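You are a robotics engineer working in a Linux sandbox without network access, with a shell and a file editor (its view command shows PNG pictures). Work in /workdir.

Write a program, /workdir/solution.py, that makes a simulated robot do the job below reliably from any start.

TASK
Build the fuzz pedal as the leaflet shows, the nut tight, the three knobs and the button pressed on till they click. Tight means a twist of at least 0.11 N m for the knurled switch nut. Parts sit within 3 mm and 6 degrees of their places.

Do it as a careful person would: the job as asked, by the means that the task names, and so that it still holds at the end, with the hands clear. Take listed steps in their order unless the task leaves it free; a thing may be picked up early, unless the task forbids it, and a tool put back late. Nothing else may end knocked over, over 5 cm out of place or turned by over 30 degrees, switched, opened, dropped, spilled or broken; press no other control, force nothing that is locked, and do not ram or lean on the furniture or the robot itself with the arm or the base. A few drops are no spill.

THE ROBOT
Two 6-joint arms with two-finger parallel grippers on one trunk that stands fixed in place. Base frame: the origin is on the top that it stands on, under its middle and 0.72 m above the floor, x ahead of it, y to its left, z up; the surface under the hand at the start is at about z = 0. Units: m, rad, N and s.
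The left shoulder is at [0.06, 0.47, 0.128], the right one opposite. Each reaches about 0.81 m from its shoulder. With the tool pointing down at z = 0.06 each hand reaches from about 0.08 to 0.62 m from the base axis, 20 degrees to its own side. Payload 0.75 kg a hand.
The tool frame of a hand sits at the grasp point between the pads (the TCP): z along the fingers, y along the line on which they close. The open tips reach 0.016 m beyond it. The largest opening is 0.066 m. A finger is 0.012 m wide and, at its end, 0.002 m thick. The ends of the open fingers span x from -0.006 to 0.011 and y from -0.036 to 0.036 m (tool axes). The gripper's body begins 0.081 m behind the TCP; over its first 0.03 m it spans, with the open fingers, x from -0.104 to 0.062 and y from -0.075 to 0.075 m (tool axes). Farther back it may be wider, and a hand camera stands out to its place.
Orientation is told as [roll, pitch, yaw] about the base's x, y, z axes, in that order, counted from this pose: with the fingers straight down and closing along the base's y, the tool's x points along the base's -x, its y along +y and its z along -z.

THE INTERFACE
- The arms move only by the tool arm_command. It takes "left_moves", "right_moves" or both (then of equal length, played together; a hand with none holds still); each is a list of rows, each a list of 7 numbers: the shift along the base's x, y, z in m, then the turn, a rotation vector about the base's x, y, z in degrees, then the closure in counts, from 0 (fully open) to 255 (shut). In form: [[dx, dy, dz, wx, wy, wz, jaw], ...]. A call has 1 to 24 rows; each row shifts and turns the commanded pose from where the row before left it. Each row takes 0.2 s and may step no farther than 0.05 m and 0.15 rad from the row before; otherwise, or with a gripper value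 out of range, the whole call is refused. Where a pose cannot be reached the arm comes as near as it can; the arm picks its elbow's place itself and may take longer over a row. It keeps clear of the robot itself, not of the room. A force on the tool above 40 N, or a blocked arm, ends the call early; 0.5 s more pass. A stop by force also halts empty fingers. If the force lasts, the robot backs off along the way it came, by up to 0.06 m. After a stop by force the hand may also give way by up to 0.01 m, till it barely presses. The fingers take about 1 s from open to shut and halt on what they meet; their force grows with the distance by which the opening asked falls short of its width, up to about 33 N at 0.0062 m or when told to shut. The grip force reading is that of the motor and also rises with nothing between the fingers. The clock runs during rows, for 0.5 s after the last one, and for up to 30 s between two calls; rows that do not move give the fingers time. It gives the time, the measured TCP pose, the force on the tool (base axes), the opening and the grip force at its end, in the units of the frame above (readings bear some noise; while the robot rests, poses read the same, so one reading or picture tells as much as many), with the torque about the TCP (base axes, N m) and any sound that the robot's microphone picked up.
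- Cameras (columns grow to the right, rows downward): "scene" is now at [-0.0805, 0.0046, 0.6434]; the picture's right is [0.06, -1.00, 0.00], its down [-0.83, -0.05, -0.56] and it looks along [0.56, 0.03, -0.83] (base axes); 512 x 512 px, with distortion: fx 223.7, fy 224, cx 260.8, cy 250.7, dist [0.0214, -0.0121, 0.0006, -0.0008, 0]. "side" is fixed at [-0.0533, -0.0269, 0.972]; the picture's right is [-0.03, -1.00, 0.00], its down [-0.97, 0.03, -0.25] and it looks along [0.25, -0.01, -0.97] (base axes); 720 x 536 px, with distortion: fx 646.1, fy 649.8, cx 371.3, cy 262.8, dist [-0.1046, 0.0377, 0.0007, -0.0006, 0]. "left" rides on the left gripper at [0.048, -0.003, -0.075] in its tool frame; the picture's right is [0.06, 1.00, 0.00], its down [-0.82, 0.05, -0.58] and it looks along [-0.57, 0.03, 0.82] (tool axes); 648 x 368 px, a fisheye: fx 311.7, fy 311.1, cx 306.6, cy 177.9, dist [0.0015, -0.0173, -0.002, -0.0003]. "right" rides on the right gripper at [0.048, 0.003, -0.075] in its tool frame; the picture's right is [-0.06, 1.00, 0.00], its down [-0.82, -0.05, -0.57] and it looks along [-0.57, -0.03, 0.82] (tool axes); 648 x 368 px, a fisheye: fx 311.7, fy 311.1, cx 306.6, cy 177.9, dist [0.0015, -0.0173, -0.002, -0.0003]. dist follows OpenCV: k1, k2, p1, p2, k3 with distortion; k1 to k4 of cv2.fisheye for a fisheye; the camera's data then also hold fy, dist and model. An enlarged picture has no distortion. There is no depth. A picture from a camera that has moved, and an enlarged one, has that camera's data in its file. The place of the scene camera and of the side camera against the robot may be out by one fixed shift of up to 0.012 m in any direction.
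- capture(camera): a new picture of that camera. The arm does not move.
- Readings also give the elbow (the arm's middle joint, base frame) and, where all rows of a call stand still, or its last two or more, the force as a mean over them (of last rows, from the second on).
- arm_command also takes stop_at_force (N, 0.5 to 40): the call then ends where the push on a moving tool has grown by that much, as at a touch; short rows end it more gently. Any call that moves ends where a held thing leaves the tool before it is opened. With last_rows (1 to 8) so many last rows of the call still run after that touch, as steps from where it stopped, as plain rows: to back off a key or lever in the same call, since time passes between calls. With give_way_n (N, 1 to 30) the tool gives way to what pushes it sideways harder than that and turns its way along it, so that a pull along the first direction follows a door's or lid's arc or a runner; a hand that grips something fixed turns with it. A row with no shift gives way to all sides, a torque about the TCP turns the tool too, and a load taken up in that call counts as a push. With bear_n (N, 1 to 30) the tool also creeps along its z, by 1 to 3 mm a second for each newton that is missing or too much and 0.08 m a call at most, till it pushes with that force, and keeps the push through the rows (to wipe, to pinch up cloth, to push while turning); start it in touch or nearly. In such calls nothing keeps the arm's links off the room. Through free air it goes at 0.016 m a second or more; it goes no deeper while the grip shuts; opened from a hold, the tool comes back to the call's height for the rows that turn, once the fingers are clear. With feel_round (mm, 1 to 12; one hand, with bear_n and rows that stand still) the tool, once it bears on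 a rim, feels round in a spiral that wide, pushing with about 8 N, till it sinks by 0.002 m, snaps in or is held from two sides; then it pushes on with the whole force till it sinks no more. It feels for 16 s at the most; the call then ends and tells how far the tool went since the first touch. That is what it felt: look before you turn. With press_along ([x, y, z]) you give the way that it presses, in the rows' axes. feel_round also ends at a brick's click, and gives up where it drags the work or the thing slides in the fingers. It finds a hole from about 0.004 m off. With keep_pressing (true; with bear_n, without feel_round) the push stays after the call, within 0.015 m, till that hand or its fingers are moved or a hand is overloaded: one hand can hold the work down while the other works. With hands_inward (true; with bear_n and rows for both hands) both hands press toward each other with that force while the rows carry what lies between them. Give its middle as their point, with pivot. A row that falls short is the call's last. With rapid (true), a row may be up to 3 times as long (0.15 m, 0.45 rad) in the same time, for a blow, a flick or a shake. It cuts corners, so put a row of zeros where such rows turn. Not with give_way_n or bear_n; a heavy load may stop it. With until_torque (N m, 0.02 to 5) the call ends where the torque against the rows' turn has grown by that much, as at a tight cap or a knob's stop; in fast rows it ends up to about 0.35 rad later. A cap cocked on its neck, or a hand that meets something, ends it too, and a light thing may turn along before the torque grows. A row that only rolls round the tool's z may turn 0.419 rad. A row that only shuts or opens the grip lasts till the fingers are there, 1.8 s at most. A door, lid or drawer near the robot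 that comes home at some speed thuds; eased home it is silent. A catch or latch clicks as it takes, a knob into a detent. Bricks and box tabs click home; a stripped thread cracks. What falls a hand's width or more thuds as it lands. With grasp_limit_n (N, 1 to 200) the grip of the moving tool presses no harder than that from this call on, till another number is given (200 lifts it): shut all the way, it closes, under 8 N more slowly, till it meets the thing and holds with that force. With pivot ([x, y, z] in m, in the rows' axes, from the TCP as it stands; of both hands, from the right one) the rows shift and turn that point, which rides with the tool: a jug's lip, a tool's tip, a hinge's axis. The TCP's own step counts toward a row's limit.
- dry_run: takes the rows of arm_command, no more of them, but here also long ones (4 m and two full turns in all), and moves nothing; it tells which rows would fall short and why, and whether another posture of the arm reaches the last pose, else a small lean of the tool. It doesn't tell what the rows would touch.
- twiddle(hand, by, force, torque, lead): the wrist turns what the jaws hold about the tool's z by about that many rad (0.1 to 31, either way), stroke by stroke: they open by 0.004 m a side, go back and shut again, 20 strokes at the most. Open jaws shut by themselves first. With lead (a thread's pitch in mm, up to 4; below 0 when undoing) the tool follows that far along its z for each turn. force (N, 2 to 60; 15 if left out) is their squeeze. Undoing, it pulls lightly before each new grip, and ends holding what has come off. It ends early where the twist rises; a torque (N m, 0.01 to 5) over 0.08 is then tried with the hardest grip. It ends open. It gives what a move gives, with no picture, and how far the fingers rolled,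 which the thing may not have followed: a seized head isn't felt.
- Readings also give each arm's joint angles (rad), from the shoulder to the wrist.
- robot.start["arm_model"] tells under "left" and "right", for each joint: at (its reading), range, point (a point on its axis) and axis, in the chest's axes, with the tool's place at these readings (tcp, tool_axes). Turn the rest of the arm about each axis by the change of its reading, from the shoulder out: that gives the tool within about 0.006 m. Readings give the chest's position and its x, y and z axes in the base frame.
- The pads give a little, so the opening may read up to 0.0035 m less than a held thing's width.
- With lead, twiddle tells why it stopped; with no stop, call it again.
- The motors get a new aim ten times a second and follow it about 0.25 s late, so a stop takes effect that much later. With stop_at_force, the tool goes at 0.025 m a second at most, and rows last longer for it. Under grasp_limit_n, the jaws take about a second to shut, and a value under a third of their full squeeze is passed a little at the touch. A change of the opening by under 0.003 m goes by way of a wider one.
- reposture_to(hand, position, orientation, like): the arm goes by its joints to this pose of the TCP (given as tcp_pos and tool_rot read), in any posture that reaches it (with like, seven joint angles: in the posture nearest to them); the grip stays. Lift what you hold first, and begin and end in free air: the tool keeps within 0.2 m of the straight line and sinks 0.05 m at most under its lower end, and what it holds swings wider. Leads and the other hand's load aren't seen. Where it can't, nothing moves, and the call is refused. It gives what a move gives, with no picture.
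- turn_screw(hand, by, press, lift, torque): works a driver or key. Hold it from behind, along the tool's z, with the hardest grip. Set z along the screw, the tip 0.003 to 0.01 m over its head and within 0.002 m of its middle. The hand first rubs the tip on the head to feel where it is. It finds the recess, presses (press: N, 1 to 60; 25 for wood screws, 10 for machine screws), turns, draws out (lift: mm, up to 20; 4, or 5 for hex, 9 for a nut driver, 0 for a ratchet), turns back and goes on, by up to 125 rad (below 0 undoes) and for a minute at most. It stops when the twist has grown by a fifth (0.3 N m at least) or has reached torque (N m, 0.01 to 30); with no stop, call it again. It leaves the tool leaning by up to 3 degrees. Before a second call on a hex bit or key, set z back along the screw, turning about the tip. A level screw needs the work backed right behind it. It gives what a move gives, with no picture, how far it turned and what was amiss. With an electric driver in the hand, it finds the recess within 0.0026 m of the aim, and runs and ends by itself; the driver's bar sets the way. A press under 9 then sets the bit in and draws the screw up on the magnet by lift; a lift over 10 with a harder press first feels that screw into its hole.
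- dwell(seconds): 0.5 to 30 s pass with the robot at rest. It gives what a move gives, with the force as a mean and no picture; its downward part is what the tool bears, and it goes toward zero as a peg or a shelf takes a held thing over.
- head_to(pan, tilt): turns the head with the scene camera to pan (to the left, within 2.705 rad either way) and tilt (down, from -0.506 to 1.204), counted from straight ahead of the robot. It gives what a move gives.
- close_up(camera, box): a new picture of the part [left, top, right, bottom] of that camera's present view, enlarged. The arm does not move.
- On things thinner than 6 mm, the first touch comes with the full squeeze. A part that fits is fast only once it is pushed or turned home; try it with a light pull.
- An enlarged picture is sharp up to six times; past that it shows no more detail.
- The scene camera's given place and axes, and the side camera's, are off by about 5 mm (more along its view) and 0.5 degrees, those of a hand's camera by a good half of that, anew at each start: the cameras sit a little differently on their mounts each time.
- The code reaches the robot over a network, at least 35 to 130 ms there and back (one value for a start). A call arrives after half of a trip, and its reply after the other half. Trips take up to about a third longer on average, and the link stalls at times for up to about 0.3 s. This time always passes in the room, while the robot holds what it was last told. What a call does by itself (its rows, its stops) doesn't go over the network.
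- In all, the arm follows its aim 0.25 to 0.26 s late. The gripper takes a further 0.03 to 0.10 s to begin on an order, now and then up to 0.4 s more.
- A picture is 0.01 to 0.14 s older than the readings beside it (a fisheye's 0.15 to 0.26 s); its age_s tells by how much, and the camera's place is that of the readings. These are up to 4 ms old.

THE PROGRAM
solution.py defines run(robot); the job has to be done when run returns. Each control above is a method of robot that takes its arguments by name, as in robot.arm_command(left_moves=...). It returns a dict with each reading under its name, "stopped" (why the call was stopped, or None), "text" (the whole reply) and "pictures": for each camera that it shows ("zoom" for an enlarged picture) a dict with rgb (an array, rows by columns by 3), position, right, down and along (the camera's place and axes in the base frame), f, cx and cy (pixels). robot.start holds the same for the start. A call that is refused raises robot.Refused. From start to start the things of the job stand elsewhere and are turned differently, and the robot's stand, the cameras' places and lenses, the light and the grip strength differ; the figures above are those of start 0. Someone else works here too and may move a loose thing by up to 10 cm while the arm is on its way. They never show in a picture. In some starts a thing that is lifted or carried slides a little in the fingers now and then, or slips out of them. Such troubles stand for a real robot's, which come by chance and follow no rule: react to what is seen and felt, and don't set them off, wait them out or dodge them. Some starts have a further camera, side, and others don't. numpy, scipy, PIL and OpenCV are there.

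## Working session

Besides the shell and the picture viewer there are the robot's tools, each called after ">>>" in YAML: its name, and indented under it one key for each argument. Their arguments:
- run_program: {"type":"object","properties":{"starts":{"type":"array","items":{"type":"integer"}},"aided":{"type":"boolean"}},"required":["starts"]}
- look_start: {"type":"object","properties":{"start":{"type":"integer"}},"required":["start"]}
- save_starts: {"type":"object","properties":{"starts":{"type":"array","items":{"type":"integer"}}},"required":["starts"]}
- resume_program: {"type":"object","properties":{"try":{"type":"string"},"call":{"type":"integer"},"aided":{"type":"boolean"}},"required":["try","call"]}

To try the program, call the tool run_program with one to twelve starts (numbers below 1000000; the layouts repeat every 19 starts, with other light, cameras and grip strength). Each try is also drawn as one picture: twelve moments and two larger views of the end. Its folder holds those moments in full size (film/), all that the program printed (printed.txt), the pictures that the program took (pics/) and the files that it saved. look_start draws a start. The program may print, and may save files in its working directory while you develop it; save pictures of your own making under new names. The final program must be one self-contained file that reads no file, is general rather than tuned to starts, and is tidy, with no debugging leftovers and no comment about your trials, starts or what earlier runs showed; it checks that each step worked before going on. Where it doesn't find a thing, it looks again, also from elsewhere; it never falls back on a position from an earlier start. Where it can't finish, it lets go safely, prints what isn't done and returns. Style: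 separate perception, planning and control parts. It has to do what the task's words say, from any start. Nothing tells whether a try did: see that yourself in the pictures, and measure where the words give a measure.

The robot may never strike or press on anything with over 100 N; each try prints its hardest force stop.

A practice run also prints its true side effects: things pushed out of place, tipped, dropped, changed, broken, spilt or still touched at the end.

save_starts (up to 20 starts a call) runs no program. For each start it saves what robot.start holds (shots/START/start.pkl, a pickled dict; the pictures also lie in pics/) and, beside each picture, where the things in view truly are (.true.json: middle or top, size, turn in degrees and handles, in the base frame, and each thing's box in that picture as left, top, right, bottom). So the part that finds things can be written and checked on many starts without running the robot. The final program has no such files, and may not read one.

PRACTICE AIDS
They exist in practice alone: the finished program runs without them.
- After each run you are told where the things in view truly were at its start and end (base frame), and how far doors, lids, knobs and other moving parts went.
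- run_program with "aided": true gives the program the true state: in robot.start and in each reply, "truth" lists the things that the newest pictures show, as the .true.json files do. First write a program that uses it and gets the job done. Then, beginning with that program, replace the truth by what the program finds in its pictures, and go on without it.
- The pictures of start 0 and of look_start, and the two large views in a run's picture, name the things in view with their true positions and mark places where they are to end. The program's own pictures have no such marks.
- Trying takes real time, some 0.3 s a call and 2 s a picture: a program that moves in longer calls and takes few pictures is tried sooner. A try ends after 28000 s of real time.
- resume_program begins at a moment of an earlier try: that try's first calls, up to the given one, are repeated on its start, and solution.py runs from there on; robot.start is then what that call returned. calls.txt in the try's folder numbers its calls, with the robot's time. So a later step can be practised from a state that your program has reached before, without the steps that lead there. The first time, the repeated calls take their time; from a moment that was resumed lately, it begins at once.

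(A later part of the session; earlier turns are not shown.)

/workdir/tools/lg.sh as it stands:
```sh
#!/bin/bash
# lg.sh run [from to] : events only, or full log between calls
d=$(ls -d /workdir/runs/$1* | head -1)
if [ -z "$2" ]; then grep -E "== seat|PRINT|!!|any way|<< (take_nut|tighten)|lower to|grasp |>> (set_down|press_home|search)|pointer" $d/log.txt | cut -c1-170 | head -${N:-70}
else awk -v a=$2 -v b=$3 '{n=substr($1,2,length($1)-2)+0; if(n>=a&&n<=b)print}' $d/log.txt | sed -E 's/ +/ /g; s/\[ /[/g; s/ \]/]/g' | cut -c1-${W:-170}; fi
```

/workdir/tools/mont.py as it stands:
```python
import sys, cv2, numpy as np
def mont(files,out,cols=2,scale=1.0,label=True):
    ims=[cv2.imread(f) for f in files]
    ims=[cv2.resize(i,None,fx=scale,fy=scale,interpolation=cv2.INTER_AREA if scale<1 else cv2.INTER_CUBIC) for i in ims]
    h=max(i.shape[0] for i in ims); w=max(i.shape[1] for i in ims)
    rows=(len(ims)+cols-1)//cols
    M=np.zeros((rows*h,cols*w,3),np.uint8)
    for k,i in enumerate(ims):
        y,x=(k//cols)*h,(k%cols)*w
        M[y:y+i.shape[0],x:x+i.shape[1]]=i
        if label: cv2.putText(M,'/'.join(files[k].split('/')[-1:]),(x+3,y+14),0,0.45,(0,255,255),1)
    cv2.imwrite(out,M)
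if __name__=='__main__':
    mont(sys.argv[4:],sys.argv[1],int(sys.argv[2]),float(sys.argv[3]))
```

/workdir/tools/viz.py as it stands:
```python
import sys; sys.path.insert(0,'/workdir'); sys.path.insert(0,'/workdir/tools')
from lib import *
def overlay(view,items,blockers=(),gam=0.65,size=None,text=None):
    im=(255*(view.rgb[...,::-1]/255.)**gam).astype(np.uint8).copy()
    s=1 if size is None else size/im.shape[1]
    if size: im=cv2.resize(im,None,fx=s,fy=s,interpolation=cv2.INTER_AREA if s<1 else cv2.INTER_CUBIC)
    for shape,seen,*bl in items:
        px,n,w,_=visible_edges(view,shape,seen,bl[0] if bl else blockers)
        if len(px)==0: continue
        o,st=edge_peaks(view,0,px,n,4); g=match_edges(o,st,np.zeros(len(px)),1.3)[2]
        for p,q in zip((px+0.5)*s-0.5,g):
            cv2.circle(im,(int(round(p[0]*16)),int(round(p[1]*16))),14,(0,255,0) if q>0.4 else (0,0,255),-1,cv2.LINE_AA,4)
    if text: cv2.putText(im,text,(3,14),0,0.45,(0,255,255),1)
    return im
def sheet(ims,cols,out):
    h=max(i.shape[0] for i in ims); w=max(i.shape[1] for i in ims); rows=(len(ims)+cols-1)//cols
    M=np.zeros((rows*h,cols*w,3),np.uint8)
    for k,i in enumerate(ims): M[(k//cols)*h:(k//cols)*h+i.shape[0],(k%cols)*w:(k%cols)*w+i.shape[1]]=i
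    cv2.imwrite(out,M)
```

```bash
cd /workdir && cat src/70_arm.py tools/harness.py tools/off.py
```

```text
# ======================================================================================
# Control: one arm
# ======================================================================================

class Trouble(Exception):
    """A step did not go as planned."""


class Friction:
    """Learns how far each joint rests off its aim: by a sag, and by a drag against its last turn."""

    USUAL = np.array([2.5, 11, 6, 2.8, 3.2, 2.5]) * 1e-3

    def __init__(self, sag):
        self.sag, self.drag = sag, self.USUAL.copy()
        self.doubt = np.array([np.diag([0.01, 0.25 * drag]) ** 2 for drag in self.USUAL])

    def unsettle(self):
        self.doubt[:, 0, 0] += (0.5 * self.USUAL) ** 2

    def learn(self, leads, turned, sense):
        """Take in a move: the aims' leads over the joints at its end, their turns, and the way each was last driven."""
        far = np.abs(turned).max()
        self.doubt += np.array([np.diag([1e-6 + (0.015 * far) ** 2, (0.02 * drag) ** 2]) for drag in self.USUAL])
        if far < 0.06:
            sense = np.sign(turned) * (np.abs(turned) > 1e-3)
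        stuck = np.sign(leads - self.sag) * (np.abs(leads - self.sag) > self.drag)
        for joint, side in enumerate(np.where(sense == 0, stuck, sense)):
            if side:
                reach = self.doubt[joint] @ (1, side)
                gain = reach / (reach @ (1, side) + 2.5e-3 ** 2)
                change = gain * (leads[joint] - self.sag[joint] - side * self.drag[joint])
                self.sag[joint] += change[0]
                self.drag[joint] = np.clip(self.drag[joint] + change[1], 0.5 * self.USUAL[joint], 2.5 * self.USUAL[joint])
                self.doubt[joint] -= np.outer(gain, reach)


class Arm:
    """Moves one hand to poses of the belief, allowing for the friction in its joints."""

    SMALLEST = np.array([0.5, 1.5, 1.2, 1.2, 1.5, 1.2]) * 1e-3      # lesser turns of a joint are left out
    TOUCH = 2.5                                                     # N
    GIVE = 0.5 * MM                                                 # of the arm, for each newton on the hand

    def __init__(self, robot, belief, hand):
        self.robot, self.belief, self.hand = robot, belief, hand
        self.chain = Chain(robot.start, hand)
        belief.add_arm(hand, self.chain, self.read_angles(robot.start))
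        self.camera = HandCamera(robot, belief, hand)
        self.aim = self.first_aim()
        self.friction = Friction(self.aim - self.angles)
        self.opening, self.held_width = FULL_OPENING, 0.0
        self.has_clicked = False            # whether a click was heard since the hand set to work on its part
        self.knocks = 0                     # how often it has run into something
        self.free_strains = [2.0] * 3       # what the shoulder's torque has read on ways down through free air
        self.note(robot.start)

    @property
    def angles(self):
        return self.belief.angles[self.hand]

    @property
    def tool(self):
        return self.belief.pose(self.hand)

    @property
    def load(self):
        return next((name for name in PARTS if self.belief.parent.get(name) == self.hand), None)

    def has_lost_hold(self):
        return self.load is not None and self.width < self.held_width - 5

    def first_aim(self):
        """What the joints are told at the start: the hand sags from a pose that points straight down."""
        tool, slopes = self.chain.jacobian(self.angles)
        told = pose(tool[:3, 3] + 9 * MM * EZ, DOWN if np.abs(tool[:3, :3] - DOWN).max() < 0.05 else tool[:3, :3])
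        weights = np.array([1, 1, 1, 10, 10, 10])       # a stretched arm cannot have both, and the turn matters more
        slopes, error = weights[:, None] * slopes, weights * offset(tool, told)
        return self.angles + np.linalg.solve(slopes.T @ slopes + 0.05 ** 2 * np.eye(6), slopes.T @ error)

    def square_push(self):
        """The way to drive the hand so that the soft joints push straight down rather than outward."""
        tool, points, axes = self.chain.links(self.angles)
        swings = np.cross(axes, tool[:3, 3] - points)[:3]
        return unit(-swings[:, 2] * (1, 2, 1) @ swings)       # the shoulder gives twice as much as the elbow

    def crept(self, force, way):
        """What the joints are told after the robot has let the hand creep this way till it bears with this force."""
        tool, slopes = self.chain.jacobian(self.aim)
        rising = tool[2, :3] @ slopes[:3]
        lead = rising @ (self.aim - self.angles - self.friction.sag)
        depth = lead + np.abs(rising) @ self.friction.drag + (force + 5) * self.GIVE
        return self.aim - depth / way[2] * np.linalg.solve(slopes, np.r_[way @ tool[:3, :3], 0, 0, 0])

    def read_angles(self, reply):
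        rough = np.array(reply[self.hand + "_joint angles"])[self.chain.used]
        fine = self.chain.solve(read_pose(reply, self.hand), rough)
        return fine if fine is not None and np.abs(fine - rough).max() < 0.02 else rough

    def note(self, reply):
        self.reply, self.width = reply, reply[self.hand + "_gripper_width"] / MM
        self.force, self.torque = np.array(reply[self.hand + "_force"]), np.array(reply[self.hand + "_torque"])
        self.has_clicked |= any(sound in reply.get("text", "").partition("heard:")[2] for sound in ("snap", "click"))
        self.belief.shapes[self.hand] = finger_shape(FULL_OPENING if self.width > 65.3 else round(self.width, 1))
        self.belief.arm_moved(self.hand, self.read_angles(reply))

    def strain(self):
        """The torque with which the shoulder bears down, friction included, and its lever."""
        tool, points, axes = self.chain.links(self.angles)
        swing = np.cross(axes[1], tool[:3, 3] - points[1])
        return np.sign(swing[2]) * (swing @ self.force + axes[1] @ self.torque), max(abs(swing[2]), 0.1)

    @property
    def push(self):
        """The force with which the hand presses down on something."""
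        torque, lever = self.strain()
        return (torque - np.percentile(self.free_strains, 85)) / lever

    def send(self, aims, still=0, sense=np.zeros(6), **options):
        """One call through these aims for the joints; returns why it was stopped, if it was."""
        jaw = float(np.clip(255 * (1 - self.opening / FULL_OPENING), 0, 255))
        frames, before = [self.chain.forward(angles) for angles in (self.aim, *aims)], self.angles
        rows = [[*(b[:3, 3] - a[:3, 3]).tolist(), *(rotvec(b[:3, :3] @ a[:3, :3].T) / DEG).tolist(), jaw]
                for a, b in zip(frames, frames[1:])] + [[0.0] * 6 + [jaw]] * still
        self.note(self.robot.arm_command(**{self.hand + "_moves": rows}, **options))
        self.aim = aims[-1] if len(aims) else self.aim
        stopped = self.reply["stopped"] or ("out of reach" if "out of reach" in self.reply["text"] else None)
        if stopped or "bear_n" in options:
            self.aim = self.angles.copy() if stopped else self.crept(options["bear_n"], options.get("press_along", -EZ))
            self.friction.unsettle()
        elif len(aims):
            if sense[1] > 0 and frames[0][2, 3] - frames[-1][2, 3] > 0.012 and (self.angles - before)[1] > 0.01:
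                self.free_strains.append(self.strain()[0])
            if self.push < self.TOUCH or np.abs(self.angles - before).max() > 0.1:
                self.friction.learn(self.aim - self.angles, self.angles - before, sense)
        return stopped

    def follow(self, postures, speed=0.18):
        """Go through the postures, starting and stopping gently."""
        path = np.array([self.angles, *postures])
        frames = [self.chain.forward(angles) for angles in path]
        steps = np.array([offset(a, b) for a, b in zip(frames, frames[1:])])
        rows = np.maximum(np.linalg.norm(steps[:, :3], axis=1) / (0.2 * speed), np.linalg.norm(steps[:, 3:], axis=1) / 0.125)
        along = np.r_[0, np.cumsum(rows + 1e-9)]
        calls, before, sense = int(np.ceil(along[-1] / 19)), self.angles, np.zeros(6)
        for call in range(calls):
            count = int(np.ceil(along[-1] / calls)) + 2 * (along[-1] > 0.5)
            pace = np.minimum(1, np.minimum(np.arange(1, count + 1), np.arange(count, 0, -1)) / 3 + 0.2)
            aims = []
            for mark in (call + np.cumsum(pace) / pace.sum()) * along[-1] / calls:
                angles = np.array([np.interp(mark, along, joint) for joint in path.T])
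                turning = np.abs(angles - before) > self.SMALLEST
                sense, before = np.where(turning, np.sign(angles - before), sense), np.where(turning, angles, before)
                aims.append(angles + self.friction.sag + sense * self.friction.drag)
            stopped = self.send(aims, 2 * (call == calls - 1), sense)
            if stopped:
                self.knocks += "force" in stopped
                raise Trouble(f"the {self.hand} hand was {stopped}")
            if self.has_lost_hold():
                raise Trouble(f"the {PARTS[self.load].label} is slipping")

    def balls(self):
        balls = hand_balls(round(self.width))
        if self.load is None:
            return balls
        return np.vstack([balls, load_balls(self.belief.shapes[self.load], self.belief.pose(self.load, self.hand))])

    def way_to(self, *targets):
        """Postures that lead through free air to a tool pose (of several, the first that has room round it), or None."""
        chain, room, balls = self.belief.true_chain(self.hand), Room(self.belief), self.balls()
        ends = [end for end in map(chain.posture, targets) if end is not None]
        for end in sorted(ends, key=lambda end: -min(room.arm_gap(chain, end, balls), 0.012)):
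            postures = route(room, chain, self.angles, end, balls)
            if postures is not None:
                return postures
        return None

    def travel(self, *targets):
        postures = self.way_to(*targets)
        if postures is None:
            raise Trouble(f"the {self.hand} hand has no free way")
        self.follow(postures)

    def check_near(self, target, distance):
        """Short moves are not checked for clearance, so none may be long."""
        miss = self.miss(target)
        if np.linalg.norm(miss[:3]) > distance or np.linalg.norm(miss[3:]) > 40 * DEG:
            raise Trouble(f"the {self.hand} hand is far from where it should be")

    def glide(self, target, speed=0.06):
        """Go straight to a tool pose nearby."""
        self.check_near(target, 0.15)
        chain = self.belief.true_chain(self.hand)
        end = chain.solve(target, self.angles)
        postures = None if end is None else chain.line(self.angles, end)
        if postures is None:
            raise Trouble(f"the {self.hand} hand cannot reach")
        self.follow(postures, speed)

    def withdraw(self, shift):
        """Go straight back from the work by this shift, or by as much of it as leaves the hand's body clear."""
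        chain, room = self.belief.true_chain(self.hand), Room(self.belief)
        least = min(room.arm_gap(chain, self.angles, HAND_BALLS), 3 * MM) - 1 * MM
        for share in (1, 0.75, 0.5, 0.25):
            end = chain.solve(shifted(self.tool, share * shift), self.angles)
            if end is not None and room.arm_gap(chain, end, HAND_BALLS) > least:
                self.glide(shifted(self.tool, share * shift), 0.08)
                return

    def edge_away(self):
        """Take the hand back or to its own side, whichever way leads best away from what is near it."""
        room, side = Room(self.belief), 1 if self.hand == "left" else -1
        if room.gap(self.tool, HAND_BALLS) < 0.03:
            ways = [0.08 * rot(side * turn * DEG * EZ) @ EX for turn in range(180, 89, -15)]
            way = max(ways, key=lambda way: sum(room.gap(shifted(self.tool, share * way), HAND_BALLS, 0.1) for share in (0.2, 0.5, 1)))
            self.glide(shifted(self.tool, way))

    def ease(self):
        """Stop pressing, without moving."""
        self.send([self.angles + self.friction.sag], still=1)

    def bear(self, force, **options):
        """Press straight down with this force."""
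        self.send([], still=10, bear_n=force, press_along=[0, 0, -1], **options)

    def miss(self, target):
        """The shift of the pads and the turn, both in base axes, that would bring the tool to the target."""
        tool = self.tool
        return np.r_[apply(target, PADS) - apply(tool, PADS), rotvec(target[:3, :3] @ tool[:3, :3].T)]

    def settle(self, target, across=0.8 * MM, height=2.0 * MM, angle=1.2 * DEG, tries=8):
        """Correct the tool's pose till it is this near the target; returns whether it already was.

        The demand eases with each try. The shoulder has by far the most friction, so it is not
        turned back where the other joints can do the work.
        """
        self.check_near(target, 0.06)
        allowed = np.array([across, across, height, angle, angle, angle])
        for attempt in range(tries):
            error = self.miss(target) / allowed
            if max(np.hypot(*error[:2]), abs(error[2]), np.linalg.norm(error[3:])) < 1 + 0.06 * attempt:
                return attempt == 0
            tool, points, axes = self.belief.true_chain(self.hand).links(self.angles)
            slopes = np.c_[np.cross(axes, apply(tool, PADS) - points), axes].T / allowed[:, None]
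            step = np.linalg.lstsq(slopes, error, rcond=None)[0]
            others = np.linalg.lstsq(slopes * (1, 0, 1, 1, 1, 1), error, rcond=None)[0]
            if step[1] < 0 and np.linalg.norm(slopes @ others - error) < 0.8:
                step = others
            self.follow([self.angles + step], 0.06)
        return False

    def roll(self, angle, step=0.4, **options):
        """Turn the last joint alone; a positive angle is clockwise for one who looks along the fingers."""
        sense = np.sign(self.chain.jacobian(self.angles)[1][5, 5])
        count = int(np.ceil(abs(angle) / step))
        turns = sense * angle * np.arange(1, count + 1) / count
        return self.send([self.aim + (0, 0, 0, 0, 0, turn) for turn in turns], **options)

    def wind_back(self):
        """Turn the last joint anticlockwise till it is near its stop."""
        sense = np.sign(self.chain.jacobian(self.angles)[1][5, 5])
        if abs(sense * self.angles[5] + 2.75) > 0.1:
            self.roll(-2.75 - sense * self.angles[5])

    def set_jaws(self, opening, **options):
        self.opening = opening
        self.send([], still=1, **options)


"""Dev-only: logging, overlays, checkpoints."""
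import sys, os, pickle, time, traceback; sys.path.insert(0,'/workdir'); sys.path.insert(0,'/workdir/tools')
import lib
from lib import *
from viz import overlay
np.set_printoptions(linewidth=200,suppress=True,precision=2)
TRUE={'base':'pedal base','battery':'block battery','board':'circuit board','shell':'pedal shell','washer':'nylon washer','nut':'knurled switch nut','button':'footswitch button','red':'red pedal knob','cream':'cream pedal knob','blue':'blue pedal knob'}
LOG=open('log.txt','w'); os.makedirs('ov',exist_ok=True)
def log(*a): print(f'[{P.n}]',*a,file=LOG,flush=True)
class Proxy:
    n=0; truth={}; t=0
    def bind(s,robot): s.r=robot; s.start=robot.start; s.Refused=robot.Refused; s.note(robot.start); return s
    def note(s,r):
        s.t=r.get('t',s.t)
        for t in r.get('truth') or []:
            if isinstance(t,dict):
                o=s.truth.get(t['name']); s.truth[t['name']]=t
                if o and t['name'] not in TRUE.values() and (np.abs(np.subtract(o['centre'],t['centre'])).max()>.0015 or abs((o['yaw']-t['yaw']+180)%360-180)>1.5): log('!! moved',t['name'],o['centre'],o['yaw'],'->',t['centre'],t['yaw'])
    def __getattr__(s,k):
        if k.startswith('__') or k in('r','start','Refused'): raise AttributeError(k)
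        def call(**kw):
            r=getattr(s.r,k)(**kw); s.n+=1; s.note(r)
            if k not in('close_up','capture'):
                h=kw.get('hand') or ('left' if 'left_moves' in kw else 'right'); rows=kw.get(h+'_moves')
                o={a:b for a,b in kw.items() if not a.endswith('moves')}
                extra=[l for l in r['text'].split('\n') if l.strip() and not l.startswith(('t:','left_','right_','chest','head pan','left joints','right joints'))]
                log(f"t={r['t']:.0f}",k if k!='arm_command' else '',h[0],len(rows or ()),(np.sum(rows,0)[:3]*1000).round(1) if rows else '',o or '','p',(np.array(r[h+'_tcp_pos'])*1000).round(1),'F',r[h+'_force'],'Tz',r[h+'_torque'][2],'w',round(r[h+'_gripper_width']*1000,1),r[h+'_finger_force'],r['stopped'] or '',' | '.join(extra)[:400])
            return r
        return call
    def __reduce__(s): return (getP,())
P=Proxy()
def getP(): return P
def mmdeg(e): return np.r_[e[:3]/MM,e[3:]/DEG].round(1)
_fit=HandCamera.fit; _look=HandCamera.look; ITEMS=[]
def fit(self,view,name,*a,**k):
    t=time.time(); prior=self.belief.pose(name,self.name); sd=np.sqrt(np.diag(self.belief.doubt(name,self.name))); bl=self.blockers(name); f=_fit(self,view,name,*a,**k)
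    log('   fit',name,f'{f.score:.2f} {f.support:.0f} chi {self.surprise(name,f):.0f} f{view.f:.0f}','innov',mmdeg(offset(prior,f.seen)),'sd',mmdeg(sd),f'{time.time()-t:.1f}s')
    if ITEMS and ITEMS[0][0] is not view: ITEMS.clear()
    ITEMS.append((view,self.belief.shapes[name],f.seen,bl,f'{name} {f.score:.2f}'))
    cv2.imwrite(f'ov/{P.n:03d}.jpg',overlay(view,[i[1:4] for i in ITEMS],text=f'{P.n} '+' '.join(i[4] for i in ITEMS)))
    return f
HandCamera.fit=fit
_cg=lib.choose_grasp
def cg(belief,name,*a,**k):
    t=time.time(); g=_cg(belief,name,*a,**k)
    log("   grasp",name,None if g is None else (g.hand,f"cost {g.cost:.1f} open {g.opening:.0f} z in part",g.tool[:3,2].round(2),"cam side",(belief.pose(name)@g.tool)[:2,0].round(1)),f"{time.time()-t:.1f}s"); return g
lib.choose_grasp=cg
MOVES=[]; _send=Arm.send
def send(self,aims,still=0,sense=np.zeros(6),**o):
    rec=dict(h=self.hand,q0=self.angles.copy(),a0=self.aim.copy(),aims=np.array(aims),still=still,o=o,load=self.load,sag=self.friction.sag.copy(),drag=self.friction.drag.copy(),n=P.n)
    try:
        n=self.load
        if n in DROP and len(aims)>3 and not o and self.opening==0:
            DROP[n]-=1
            if DROP[n]<0: del DROP[n]; return drop(self,aims)
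        return _send(self,aims,still,sense,**o)
    finally:
        rec.update(q1=self.angles.copy(),F=self.force,T=self.torque,push=self.push,stop=self.reply['stopped']); pickle.dump(rec,MOVEF); MOVEF.flush()
        if self.push>2: log(f'   push {self.push:.1f}')
DROP={}; RNG=np.random.default_rng()
def drop(arm,aims):
    k=int(RNG.integers(len(aims)//2,len(aims))); n=arm.load; fr=[arm.chain.forward(a) for a in (arm.aim,*aims)]
    op=255*(1-min(arm.width+6,66)/66)
    rows=[[*(b[:3,3]-a[:3,3]).tolist(),*(rotvec(b[:3,:3]@a[:3,:3].T)/DEG).tolist(),255.0 if i<k-2 else float(op)] for i,(a,b) in enumerate(zip(fr,fr[1:]))]+[[0.0]*6+[float(op)]]*3+[[0.0]*6+[255.0]]
    arm.note(P.arm_command(**{arm.hand+'_moves':rows})); arm.aim=aims[-1]
    P.capture(camera='scene'); t=P.truth[TRUE[n]]; log('!! DROP',n,'from z',round(fr[k][2,3]*1000),t['centre'],'tilt',t['tilt']); _print(f'[{P.n}] DROP',n,t['centre'],t['tilt'])
    return 'dropped'
MOVEF=open('moves.pkl','wb'); Arm.send=send
def checkpoint(job,tag,extra=None):
    st=P.start; P.start=None
    pickle.dump((job,extra,P.n),open(f'cp_{tag}.pkl','wb')); P.start=st; log('== checkpoint',tag); print('cp',tag,P.n)
def restore(run,tag):
    job,extra,P.n=pickle.load(open(f'/workdir/runs/{run}/cp_{tag}.pkl','rb')); return job,extra
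def true_pose(name):
    t=P.truth[TRUE[name]]; T=pose(t['centre'],rot(EZ*t['yaw']*DEG)); return T@pose([-.001*(name=='battery'),0,-t['size'][2]/2]),t['tilt']
def fake_survey(job,names=None):
    P.head_to(pan=0.0,tilt=1.1); P.capture(camera='scene'); B=job.belief; rng=np.random.default_rng(0)
    for n in names or PARTS:
        if TRUE[n] not in P.truth: print('no truth',n); continue
        T,tilt=true_pose(n); B.shapes[n]=PARTS[n].shape; B.place(n,None,T,spread(3*MM,np.array([1+tilt,1+tilt,3])*DEG))
    if names: return
    ex=spread(.1*MM,.01*DEG)
    for n,k,sh in(('knob tray','knob board',tray_shape(170,130)),('case tray','case board',tray_shape(200,180))):
        t=P.truth[k]; B.shapes[n]=sh; B.place(n,None,pose([*t['centre'][:2],0],rot(EZ*t['yaw']*DEG)),ex)
    B.shapes['mic']=pillar((33,215,350),(28,350,470)); B.place('mic',None,pose([*P.truth['boom microphone']['centre'][:2],0]),ex)
    B.shapes['leaflets']=leaflet_shape(); B.place('leaflets',None,pose([P.truth['pedal leaflet']['centre'][0]-.1,0,0]),ex)
def rel(job,n):
    B=job.belief; return mmdeg(offset(B.pose('base')@seat_of(n),B.pose(n)))
def true_rel(n):
    return mmdeg(offset(true_pose('base')[0]@seat_of(n),true_pose(n)[0])),true_pose(n)[1],P.truth[TRUE[n]]['foot_top_z']
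def calib(job):
    B=job.belief
    for h in HANDS: log('   calib',h,'bias',(B.local[h+' bias']*1000).round(),'flange',mmdeg(offset(pose(),B.local[h])),'sd',mmdeg(np.sqrt(np.diag(B.covariance[B.block[h],B.block[h]]))),'cam',(B.local[h+' camera'][:3,3]*1000).round(1))
# ---- tracing of the job
def trace(cls,*names):
    for n in names:
        def mk(n,f):
            def g(self,*a,**k):
                log('>>',n,*[x for x in a if isinstance(x,str)]); r=f(self,*a,**k)
                if isinstance(r,(bool,np.bool_,float)): log('<<',n,r if isinstance(r,(bool,np.bool_)) else round(r*1000,2))
                return r
            return g
        setattr(cls,n,mk(n,getattr(cls,n)))
trace(Job,'pick','deliver','set_down','insert','press_home','screw_nut','take_nut','tighten','recover','search','prepare_base','take_stock','get_bearings','clear_view')
trace(HandCamera,'recognise','find_among')
def wrapm(cls,n):
    def deco(h):
        f=getattr(cls,n); setattr(cls,n,lambda self,*a,**k:h(f,self,*a,**k))
    return deco
def tr(n):
    try: e,t,z=true_rel(n); return f'true {e} tilt {t}'
    except KeyError: return ''
@wrapm(Job,'lower')
def _(f,s,frame,lowest):
    n=s.arm.load; log('   lower from',mmdeg(offset(frame,s.belief.pose(n)))); r=f(s,frame,lowest); log('   lower to' if r else '   lower to HELD',round(lowest*1000,1),mmdeg(offset(frame,s.belief.pose(n)))); return r
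@wrapm(Job,'line_up')
def _(f,s,n,seat,h,tol):
    r=f(s,n,seat,h,tol); log('   lined up',n,r,mmdeg(offset(seat(),s.belief.pose(n))),tr(n)); return r
@wrapm(Job,'tighten')
def _(f,s):
    r=f(s); log('== seat fast',r<1.6,round(r,1),'way',round(np.median(s.nut_ways)*1000,2),'bear',s.bearing,tr('nut')); return r
@wrapm(HandCamera,'colour_of')
def _(f,s,v,n,seen):
    r=f(s,v,n,seen); log('   colour',n,r); return r
@wrapm(Arm,'roll')
def _(f,s,*a,**k):
    r=f(s,*a,**k)
    try: log('   roll',round(a[0],2),'Tz',s.torque[2],'nut',(P.truth[TRUE['nut']]['yaw']-P.truth[TRUE['base']]['yaw'])%360,'base',P.truth[TRUE['base']]['yaw'],P.truth[TRUE['base']]['centre'])
    except KeyError: pass
    return r
@wrapm(HandCamera,'turn_of')
def _(f,s,n):
    r=f(s,n); log('   turn of',n,round(r/DEG,1)); return r
@wrapm(Job,'check_seat')
def _(f,s,n):
    try: f(s,n)
    finally: log('== seat',n,'clicked',s.arm.has_clicked,mmdeg(offset(s.seat(n),s.belief.pose(n))),tr(n),n in s.done)
@wrapm(Job,'advance')
def _(f,s,n):
    if STOP[0] and STOP[0](s,n): raise Abort
    st=P.start; P.start=None; pickle.dump((s,None,P.n),open(f'cp_{P.n}.pkl','wb')); P.start=st; log('== step',n,f't={P.t:.0f}')
    try: f(s,n)
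    except Exception as e: log('!! trouble',repr(e)); raise
@wrapm(HandCamera,'any_way_round')
def _(f,s,view,n):
    t=time.time(); r=f(s,view,n); log('   any way',n,f'{r.score:.2f} tilt {tilt_of(s.belief.pose(s.name)@r.seen)/DEG:.0f} {time.time()-t:.1f}s')
    cv2.imwrite(f'ov/{P.n:03d}w.jpg',overlay(view,[(s.belief.shapes[n],r.seen,s.blockers(n))],text=f'{P.n} any {n} {r.score:.2f}')); return r
@wrapm(HandCamera,'shows_bore')
def _(f,s,v):
    r=f(s,v); log('   bore',r); return r
_pt=lib.pointer_turn
def pt(*a): r=_pt(*a); log('   pointer',np.round(r,2).tolist()); return r
lib.pointer_turn=pt
@wrapm(Survey,'update')
def _(f,s,table,*a):
    pickle.dump(([(v.rgb,v.f,v.centre,v.frame) for v in table.views],table.camera),open(f'map_{P.n}.pkl','wb'))
    t=time.time(); f(s,table,*a); B=s.belief
    im=np.clip(np.exp(table.colour[...,2:]+np.dstack([table.colour[...,1],0*table.colour[...,0],table.colour[...,0]]))*100,0,255).astype(np.uint8)*table.known[...,None]
    im=np.ascontiguousarray(im[::-1,::-1]); out=[]
    for n in PARTS:
        if n in B.shapes:
            m=apply(B.pose(n),B.shapes[n].middle()); c=table.cells(m[None])[0]; cv2.putText(im,n,(int(1039-c[1]),int(639-c[0])),0,.45,(0,255,255),1)
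            if TRUE[n] in P.truth: out.append(f"{n} {((m-P.truth[TRUE[n]]['centre'])*1000).round().astype(int)}")
        else: out.append(n+' MISSING')
    cv2.imwrite(f'ov/{P.n:03d}map.jpg',im); log('   survey',*out,f'{time.time()-t:.1f}s')
@wrapm(Survey,'find_microphone')
def _(f,s,d,margin,**k):
    sc=[]; sl=lib.slide
    def slide2(*a): r=sl(*a); sc.append(r[0]); return r
    lib.slide=slide2; t=time.time()
    try: f(s,d,margin,**k)
    finally: lib.slide=sl
    B=s.belief; log('   mic',f'{max(sc):.2f} median {np.median(sc):.2f}',(B.pose('microphone')[:2,3]*1000).round() if 'microphone' in B.shapes else None,'true',P.truth.get('boom microphone',{}).get('centre'),f'{time.time()-t:.1f}s')
@wrapm(HandCamera,'fit_level')
def _(f,s,view,n):
    r=f(s,view,n); log('   level',n,f'{r.score:.2f} {r.support:.0f} merit {r.merit:.0f} tilt {tilt_of(s.belief.pose(s.name)@r.seen)/DEG:.0f}'); return r
STOP=[None]; LIMIT=[1100]
_print=print
SAID=[]
class Abort(BaseException): pass
def lprint(*a):
    a=[str(x).replace('; the commanded pose is now the measured one','').replace('; trying again','') for x in a]
    log('PRINT',*a)
    if 'was dropped' in a[0] or (LIMIT[0]>1100 and 'has left' in a[0]): return
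    _print(f'[{P.n}]',*a); SAID.append(a[0][:40])
    if SAID.count(SAID[-1])>=5 or len(SAID)>20 or P.n>LIMIT[0]: raise Abort
lib.print=lprint
def patch(job):
    for n,s in job.belief.shapes.items(): s.__dict__.setdefault('rounding',np.zeros(0))
    if 'battery' in job.belief.shapes: job.belief.shapes['battery']=PARTS['battery'].shape
    job.__dict__.setdefault('has_bearings',True); job.belief.__dict__.setdefault('berth',0)
    for a in job.arms.values(): a.__dict__.setdefault('has_clicked',False); a.__dict__.setdefault('knocks',0)
    if 'shell' in job.done: job.belief.shapes['board']=BARE_SHAFTS
def dev_run(robot,resume=None):
    P.bind(robot); t=time.time()
    try:
        if resume:
            job,_=restore(*resume); patch(job); job.build(); job.let_go(); print(job.remaining())
        else: lib.run(P)
    except Abort: print('dev abort')
    except Exception: print(traceback.format_exc()[-900:]); log(traceback.format_exc())
    print(f'calls {P.n} t {P.t:.0f} real {time.time()-t:.0f}')
"""Offline access to checkpoints."""
import sys,os,tempfile; sys.path.insert(0,'/workdir/tools'); os.chdir(tempfile.mkdtemp())
from harness import *
import glob
Shape.rounding=np.zeros(0)
def cp(run,n):
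    run=os.path.basename(glob.glob(f'/workdir/runs/{run}*')[0]); return restore(run,n)[0]
import json
def pic(run,n):
    d=glob.glob(f'/workdir/runs/{run}*')[0]
    k=sum('close_up' in l for l in open(d+'/calls.txt').read().split('\n')[:n])
    f=sorted(glob.glob(d+'/pics/*_zoom.json'),key=lambda p:int(os.path.basename(p).split('_')[0]))[k-1]; j=json.load(open(f)); j['rgb']=cv2.imread(f[:-4]+'png')[...,::-1].copy(); return View(j)
def stand(job,view):
    """put the nearer arm where the view was taken"""
    B=job.belief; best=None
    for h,a in job.arms.items():
        T=view.frame@inverse(a.camera.mount); q=a.chain.posture(T)
        if q is None: continue
        yield h,q
```

```bash
cd /workdir && W=190 tools/lg.sh 045_start57 578 620; echo; W=190 tools/lg.sh 045_start58 668 700
```

```text
[578] t=764 l 2 [-1.2 -1.6 9.2] p [153.9 16. 56.3] F [1.6, -7.0, 1.7] Tz 0.01 w 15.6 32.8 
[579] t=765 l 1 [0. 0. 0.] p [154.3 16.2 56.2] F [-0.5, 5.3, -1.7] Tz 0.05 w 22.8 0.1 
[580] t=767 l 7 [7.4 -3.6 51.5] p [160.5 11.8 98.8] F [0.4, -2.2, -7.1] Tz 0.01 w 22.8 0.0 
[581] fit shell 0.88 64 chi 1 f706 innov [-0. -1.2 -0.2 -0.2 0.1 -0.1] sd [1.8 1.7 1. 0.3 0.3 1.1] 0.1s
[582] fit board 0.89 8 chi 0 f1752 innov [-1.1 0.7 0. -0. -0. 0.6] sd [2.6 1.3 0.6 0.2 0.2 2.3] 0.1s
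[583] fit cream 0.84 111 chi 1 f1635 innov [-0.6 0.3 0.3 0. -0.3 0.5] sd [1.2 1.1 1. 1.5 1.5 1.6] 0.2s
[583] == seat cream clicked True [-0.5 0.8 0.9 -0. 0. 0.3] true [0.8 -0.3 1. 0. 0. -1.] tilt 0 True
[583] == step blue t=767
[583] >> pick blue
[583] grasp blue ('right', 'cost 0.7 open 31 z in part', array([0., 0., -1.]), 'cam side', array([-0.3, -1.])) 0.8s
[584] t=773 l 17 [106.2 433.4 97.5] p [267.7 442.5 207.6] F [1.5, -1.3, -7.7] Tz 0.02 w 22.8 0.1 
[585] t=777 r 15 [-120.9 274.9 -96.4] p [145.1 -169.2 106.8] F [-2.4, -8.8, -0.4] Tz 0.04 w 31.0 0.0 
[585] >> recognise blue
[586] level blue 0.78 73 merit 57 tilt 1
[586] fit blue 0.78 73 chi 0 f1533 innov [-0.3 0. -0.4 0.3 0.4 -0.] sd [4.6 4.5 4.1 8. 8. 4.] 0.4s
[586] colour blue blue
[586] pointer [-2.56, 0.09]
[586] << recognise True
[586] grasp blue ('right', 'cost 0.9 open 31 z in part', array([0., 0., -1.]), 'cam side', array([0.6, -0.8])) 0.8s
[587] t=781 r 11 [-11.2 -1.3 -49.] p [134.8 -165. 60.5] F [0.8, 1.7, 5.6] Tz -0.03 w 31.0 0.1 
[588] fit blue 0.52 73 chi 1 f1637 innov [-0.4 0.3 -0.3 0.1 -0.2 1.8] sd [1.5 1.4 1.1 0.4 0.4 6.4] 0.2s
[589] t=783 r 5 [1.6 -0.7 -11.3] p [134.8 -165.6 50.1] F [-0.9, 1.2, 6.0] Tz 0.0 w 31.0 0.1 
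[590] t=785 r 6 [0.2 -0.2 -17.7] p [134.8 -165.6 31.3] F [-0.3, 1.1, 5.3] Tz 0.06 w 31.0 0.0 
[591] fit blue 0.58 81 chi 0 f1661 innov [-0. 0.3 0.4 -0. -0.2 -0.5] sd [1.3 1.2 1. 1.5 1.5 4.1] 0.3s
[592] t=786 r 3 [1.2 2.9 0.5] p [135. -167. 29.1] F [-3.2, -9.3, -0.1] Tz 0.05 w 31.0 0.0 
[593] t=788 r 3 [-0.1 3.6 3.6] p [135.7 -165.1 29.7] F [-0.3, -2.7, -1.6] Tz -0.01 w 31.0 0.1 
[594] t=788 r 1 [0. 0. 0.] p [135.9 -164.9 29.8] F [-1.2, -3.9, 0.4] Tz 0.0 w 16.2 33.1 
[595] t=790 r 7 [0.6 0.7 42.7] p [136.1 -163.4 67.2] F [0.3, 1.3, -8.2] Tz -0.03 w 16.2 32.9 
[595] == step blue t=790
[595] >> deliver blue
[596] fit blue 0.51 64 chi 1 f1700 innov [-0.1 0.8 0.5 0.1 0.1 -0.3] sd [1.3 1.3 1.2 3.4 3.4 4.] 0.2s
[596] >> insert blue
[597] t=794 r 13 [17.4 72. 14.2] p [154.9 -90.4 88.3] F [-2.0, -12.0, -2.5] Tz -0.05 w 16.2 33.2 
[598] t=798 r 15 [17.3 73.9 2.7] p [170.9 -16.6 89.1] F [-2.4, -9.7, 0.0] Tz -0.01 w 16.2 33.0 
[599] fit shell 0.94 65 chi 2 f755 innov [-0.4 0.2 0.5 -0.5 0.1 -0.2] sd [2. 1.9 0.9 0.2 0.3 1.1] 0.2s
[600] fit blue 0.55 68 chi 0 f1729 innov [0. 0.1 0.3 -0. -0. 0.4] sd [0.5 0.5 0.6 1.5 1.5 3.] 0.3s
[601] t=800 r 6 [1.2 -4.1 -19.7] p [171.3 -17.5 73.5] F [0.0, 1.8, 5.1] Tz 0.02 w 16.2 32.4 
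[601] lower from [0.1 0.5 17.5 0. -0.2 0.2]
[602] t=801 r 3 [0.4 -0.2 -2.3] p [171.2 -17.6 71.8] F [0.3, 2.4, 5.3] Tz 0.02 w 16.2 32.7 
[602] lower to 15.0 [0. 0.5 15.8 0. -0.2 0.1]
[603] fit shell 0.95 51 chi 0 f685 innov [-0.2 -0.7 -0.1 -0.1 0.1 -0.] sd [1.7 1.2 0.8 0.2 0.3 1.] 0.2s
[604] fit blue 0.55 69 chi 0 f1729 innov [0. 0. 0.1 0. 0. -0.3] sd [0.5 0.5 0.6 1.5 1.5 2.2] 0.2s
[605] t=803 r 3 [1. 0.5 0.3] p [172.8 -18.2 69.9] F [-1.1, -4.5, 2.5] Tz 0.0 w 16.2 33.0 
[605] lined up blue True [0.2 -0.6 14. 0.1 -0. -0.2] true [1.4 -1.3 14. 0. 0. -113.] tilt 0
[605] lower from [0.2 -0.6 14. 0.1 -0. -0.2]
[606] t=804 r 3 [-2.2 -0.7 -4.9] p [172.8 -17.2 67.3] F [0.9, 0.5, 4.1] Tz 0.0 w 16.2 32.7 
[607] t=806 r 3 [-0.3 -0.5 -2.9] p [171.8 -17.5 65.2] F [0.7, 1.4, 6.1] Tz 0.0 w 16.2 32.9 
[608] t=807 r 3 [1.3 -0.6 -2.5] p [171.7 -18.7 61.7] F [-0.6, -0.3, 4.9] Tz 0.02 w 16.2 33.1 
[609] t=808 r 3 [1. 1.8 -0.8] p [171.2 -18.1 59.2] F [-1.1, -4.6, 2.2] Tz 0.06 w 16.2 32.8 
[609] lower to 4.0 [-0.5 0.7 3.3 0.1 -0. 0.1]
[610] fit blue 0.59 74 chi 0 f1729 innov [-0. 0. 0. -0.1 0. -0.7] sd [0.5 0.5 0.6 1.5 1.5 1.9] 0.2s
[610] lower from [-0.2 0.7 3.3 -0.1 0. -0.4]
[611] t=809 r 3 [0.2 -1.2 -4.6] p [171.3 -18.1 57.1] F [-0.8, -0.5, 8.8] Tz -0.04 w 16.2 32.4 heard: snap
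[611] push 3.2
[611] lower to -8.0 [-0.5 0.4 1.2 -0.2 0.1 -0.4]
[612] t=810 r 2 [-1. 2. 8.2] p [171.3 -18.1 57.4] F [-4.6, -12.2, -3.2] Tz -0.06 w 16.2 33.0 
[613] t=811 r 1 [0. 0. 0.] p [171.5 -17.8 57.4] F [-0.2, 1.7, 0.8] Tz -0.04 w 23.0 0.2 
[614] t=813 r 7 [0.3 2.1 50.7] p [172. -17. 98.] F [0.1, 1.7, -6.8] Tz -0.04 w 23.0 0.0 
[615] fit shell 0.94 68 chi 0 f804 innov [0.1 -0.6 0.4 0. 0. -0.] sd [1.9 1.6 0.9 0.2 0.3 1.1] 0.3s
[616] fit blue 0.52 74 chi 1 f1613 innov [-0.4 0.9 0.2 0.7 0. 0.6] sd [1.3 1. 1. 1.5 1.5 1.9] 0.2s
[616] == seat blue clicked True [-0.6 1.3 1.5 0.5 0.2 -0.2] true [1. -0.4 1. 0. 0. -113.] tilt 0 True
[616] == step button t=813
[616] >> pick button
[616] grasp button ('right', 'cost 1.4 open 38 z in part', array([-0.17, 0.04, -0.98]), 'cam side', array([-1. , 0.3])) 2.7s
[617] t=819 r 7 [-72.3 46.7 -17.5] p [102.1 28.9 93.6] F [-1.6, -16.5, -0.8] Tz -0.03 w 37.9 0.1 
[617] >> recognise button
[618] level button 0.97 92 merit 89 tilt 0
[618] fit button 0.97 92 chi 0 f1436 innov [0.5 -0.6 -1.6 -0.3 0.3 0.] sd [4.5 4.2 4.1 8. 8. 4.] 0.2s
[618] colour button button
[618] bore False
[618] << recognise True
[618] grasp button ('right', 'cost 2.1 open 38 z in part', array([-0.15, 0.09, -0.98]), 'cam side', array([-0.9, 0.5])) 3.1s
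[619] t=825 r 7 [-10.3 -3.7 -48.2] p [92.1 29.4 47.7] F [1.1, -0.7, 3.4] Tz 0.12 w 37.9 0.1 
[620] fit button 0.84 87 chi 0 f1635 innov [-0.4 -0.2 0. 0.2 -0.4 0.] sd [1.1 1.7 1.2 1.6 1.1 6.4] 0.2s

[668] fit blue 0.84 118 chi 0 f1683 innov [-0.8 0.5 0.2 0.1 0.2 0.5] sd [1.5 1.3 1.2 0.4 0.4 6.4] 0.2s
[669] t=932 r 5 [0.3 -3.1 -11.4] p [307.2 -137.7 47.9] F [0.7, 1.1, 5.0] Tz 0.01 w 31.1 0.0 
[670] t=934 r 6 [-1.5 1.5 -17.2] p [306.7 -137.4 30.4] F [-1.6, -1.4, 3.4] Tz 0.0 w 31.1 0.0 
[671] fit blue 0.78 109 chi 1 f1748 innov [-0.8 -0.1 -0.1 0.1 0.1 0.2] sd [1.2 1.1 1.1 1.5 1.5 1.6] 0.3s
[672] t=935 r 3 [1.2 -1.1 -1.8] p [307. -138.5 28.2] F [-1.3, -1.5, 3.3] Tz -0.07 w 31.1 0.0 
[673] t=936 r 1 [0. 0. 0.] p [307. -138.4 28.1] F [0.9, 0.8, 4.5] Tz -0.06 w 16.0 26.5 
[674] t=938 r 7 [1.2 1.5 47.3] p [306.2 -140.5 62.] F [1.7, 1.6, -7.3] Tz 0.03 w 16.0 26.1 
[674] == step blue t=938
[674] >> deliver blue
[675] fit blue 0.81 97 chi 0 f1769 innov [-0.8 0.2 -0.1 0.4 0.3 -0.2] sd [1.2 1.2 1.2 3.4 3.4 3.4] 0.4s
[675] >> insert blue
[676] t=942 r 9 [-57.1 146.9 21.] p [252. 8.6 91.6] F [-5.8, -15.9, -2.9] Tz 0.03 w 16.0 25.6 
[677] fit shell 0.86 99 chi 1 f731 innov [-1.9 0.3 -0.4 -0.1 -0.1 0.2] sd [2. 2. 1.1 0.3 0.3 1.1] 0.3s
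[678] fit blue 0.58 70 chi 2 f1764 innov [0. 0. 0.1 -0.3 -0. 2.9] sd [0.5 0.5 0.6 1.5 1.5 1.6] 0.2s
[679] t=944 r 6 [1.3 -3.9 -22.5] p [251.9 6.9 71.6] F [0.8, 4.3, 4.8] Tz 0.01 w 16.0 25.8 
[679] lower from [0.2 -0.1 16. -0.1 -0.2 0.1]
[680] t=946 r 3 [-0.3 1.6 0.8] p [252. 6.6 70.7] F [-5.1, -11.8, -0.7] Tz 0.04 w 16.0 25.5 
[680] lower to 15.0 [-0.2 -0.2 15.1 -0.1 -0.2 0.]
[681] fit shell 0.90 86 chi 0 f646 innov [-0.6 0.1 -0.3 0. 0. 0.] sd [1.8 1.3 0.8 0.2 0.3 1.1] 0.1s
[682] fit blue 0.59 72 chi 4 f1767 innov [-0. -0. -0. -0. 0. 4.] sd [0.5 0.5 0.6 1.5 1.5 1.7] 0.3s
[683] t=947 r 3 [0.4 -1.2 -1.1] p [251.6 5.2 69.2] F [-6.1, -16.0, -0.8] Tz 0.0 w 16.0 26.1 
[684] t=949 r 3 [-0.6 1.9 4.7] p [251.6 6.8 69.3] F [0.5, 1.8, 0.2] Tz 0.02 w 16.0 26.0 
[684] lined up blue True [0.5 0.1 13.8 -0. -0.1 0.1] true [1.3 0.2 15. 0. 0. 21.] tilt 0
[684] lower from [0.5 0.1 13.8 -0. -0.1 0.1]
[685] t=950 r 3 [-0.3 -1.5 -9.2] p [252. 7.6 67.2] F [0.3, 2.8, 4.8] Tz -0.03 w 16.0 25.7 
[686] t=951 r 3 [-0.3 -0.7 -2.6] p [251.2 5.7 62.9] F [-5.2, -10.4, 0.6] Tz 0.02 w 16.0 26.0 
[687] t=952 r 3 [0.9 0.9 0.4] p [251.8 7.3 61.1] F [2.5, 5.6, 3.0] Tz 0.04 w 16.0 26.2 
[688] t=953 r 3 [-0.8 -0. -0.8] p [251.8 7.2 60.9] F [2.0, 4.8, 2.8] Tz -0.01 w 16.0 26.6 
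[689] t=954 r 3 [-0.2 -0.4 0.6] p [251.7 6.4 57.7] F [4.2, 10.9, 1.5] Tz 0.01 w 16.0 25.7 
[689] lower to 4.0 [0. -0.1 2.1 -0. -0.2 0.3]
[690] fit blue 0.61 75 chi 4 f1764 innov [0. 0. 0.1 0. 0.1 3.5] sd [0.5 0.5 0.6 1.5 1.5 1.7] 0.2s
[690] lower from [0.3 -0.4 2.4 -0.1 -0.1 3.2]
[691] t=956 r 3 [-0.3 -0.7 -9.6] p [251.9 6.3 55.8] F [-1.2, -6.8, 2.3] Tz 0.03 w 16.0 26.4 heard: snap
[691] lower to -8.0 [0.1 -0.4 0.2 -0.1 -0.1 -0.1]
[692] t=957 r 2 [0.7 0.9 5.3] p [251.9 6.2 55.8] F [-2.3, -5.3, -1.8] Tz 0.01 w 16.0 25.8 
[693] t=958 r 1 [0. 0. 0.] p [251.7 5.8 55.9] F [-3.0, -7.6, -1.0] Tz -0.07 w 22.9 0.1 
[694] t=960 r 7 [-0.1 -0.3 49.6] p [251.8 5.2 91.7] F [2.3, 2.4, -5.9] Tz -0.02 w 22.9 0.0 
[695] fit shell 0.92 106 chi 0 f723 innov [-0.2 -0.2 -0.4 0.1 0.1 -0.] sd [1.9 1.5 1. 0.2 0.3 1.1] 0.3s
[696] fit blue 0.90 127 chi 98 f1684 innov [0.8 0.1 -0.2 0.2 -0.6 17.4] sd [1.3 0.9 1. 1.5 1.6 1.7] 0.3s
[697] fit blue 0.91 129 chi 5 f1639 innov [0.8 0.1 -0. 0.1 -0.4 18.1] sd [3.2 3.1 3.1 8. 8. 8.] 0.3s
[697] == seat blue clicked True [0.3 -0.1 0.4 -0. -0.3 18.] true [1.3 0.2 1. 0. 0. 17.] tilt 0 True
[697] == step button t=960
[697] >> pick button
[697] grasp button ('left', 'cost 1.0 open 38 z in part', array([0.04, -0.17, -0.98]), 'cam side', array([-0.3, 0.9])) 2.8s
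[698] t=969 r 17 [9.4 -455.2 92.8] p [260.2 -445.8 200.8] F [2.2, 1.3, -5.4] Tz 0.01 w 22.9 0.0 
[699] t=972 l 16 [-127.4 -396.2 -116.2] p [150.3 38.4 91.7] F [-2.2, 10.5, -1.5] Tz -0.02 w 38.1 0.0 
[699] >> recognise button
[700] level button 0.81 101 merit 82 tilt 1
[700] fit button 0.81 101 chi 1 f1393 innov [1.3 -3.2 -1.1 -1.3 0.4 0.1] sd [4.6 4.2 4.1 8. 8. 4.] 0.9s
[700] colour button button
[700] bore False
[700] << recognise True
[700] grasp button ('left', 'cost 1.6 open 38 z in part', array([0.12, 0.12, -0.98]), 'cam side', array([-0.7, -0.7])) 2.6s
```

```bash
cd /workdir && d=$(ls -d runs/045_start57*); e=$(ls -d runs/045_start58*); python3 tools/mont.py v/a.jpg 4 0.6 $d/ov/586.jpg $d/ov/588.jpg $d/ov/596.jpg $d/ov/616.jpg $e/ov/675.jpg $e/ov/678.jpg $e/ov/690.jpg $e/ov/697.jpg; grep -h "pointer" runs/04[0-5]*/log.txt | awk '{print $NF}' | tr -d ']' | sort -n | tr '\n' ' '
```

```text
    0.09 0.12 0.15 0.15 0.37 0.46 0.62 0.88 0.96 0.97 0.99 1.06 1.16 1.2 1.22 1.25 1.25 1.26 1.28 1.29 1.32 1.37 1.41 1.41 1.44 1.44 1.45 1.45 1.46 1.47 1.47 1.47 1.49 1.5 1.54 1.54 1.54 1.55 1.55 1.56 1.57 1.58 1.58 1.61 1.63 1.64 1.64 1.65 1.68 1.68 1.68 1.69 1.71 1.71 1.72 1.72 1.72 1.73 1.73 1.73 1.75 1.75 1.76 1.77 1.78 1.79 1.79 1.81 1.82 1.82 1.83 1.85 1.85 1.85 1.85 1.85 1.9 1.91 1.92 1.93 1.93 1.94 1.97 1.98 2.03 2.03 2.04 2.04 2.06 2.06 2.09 2.13 2.14 2.16 2.18 2.19 2.21 2.25 2.27 2.34 2.42 2.49 2.49 2.5 2.63 2.77 
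```

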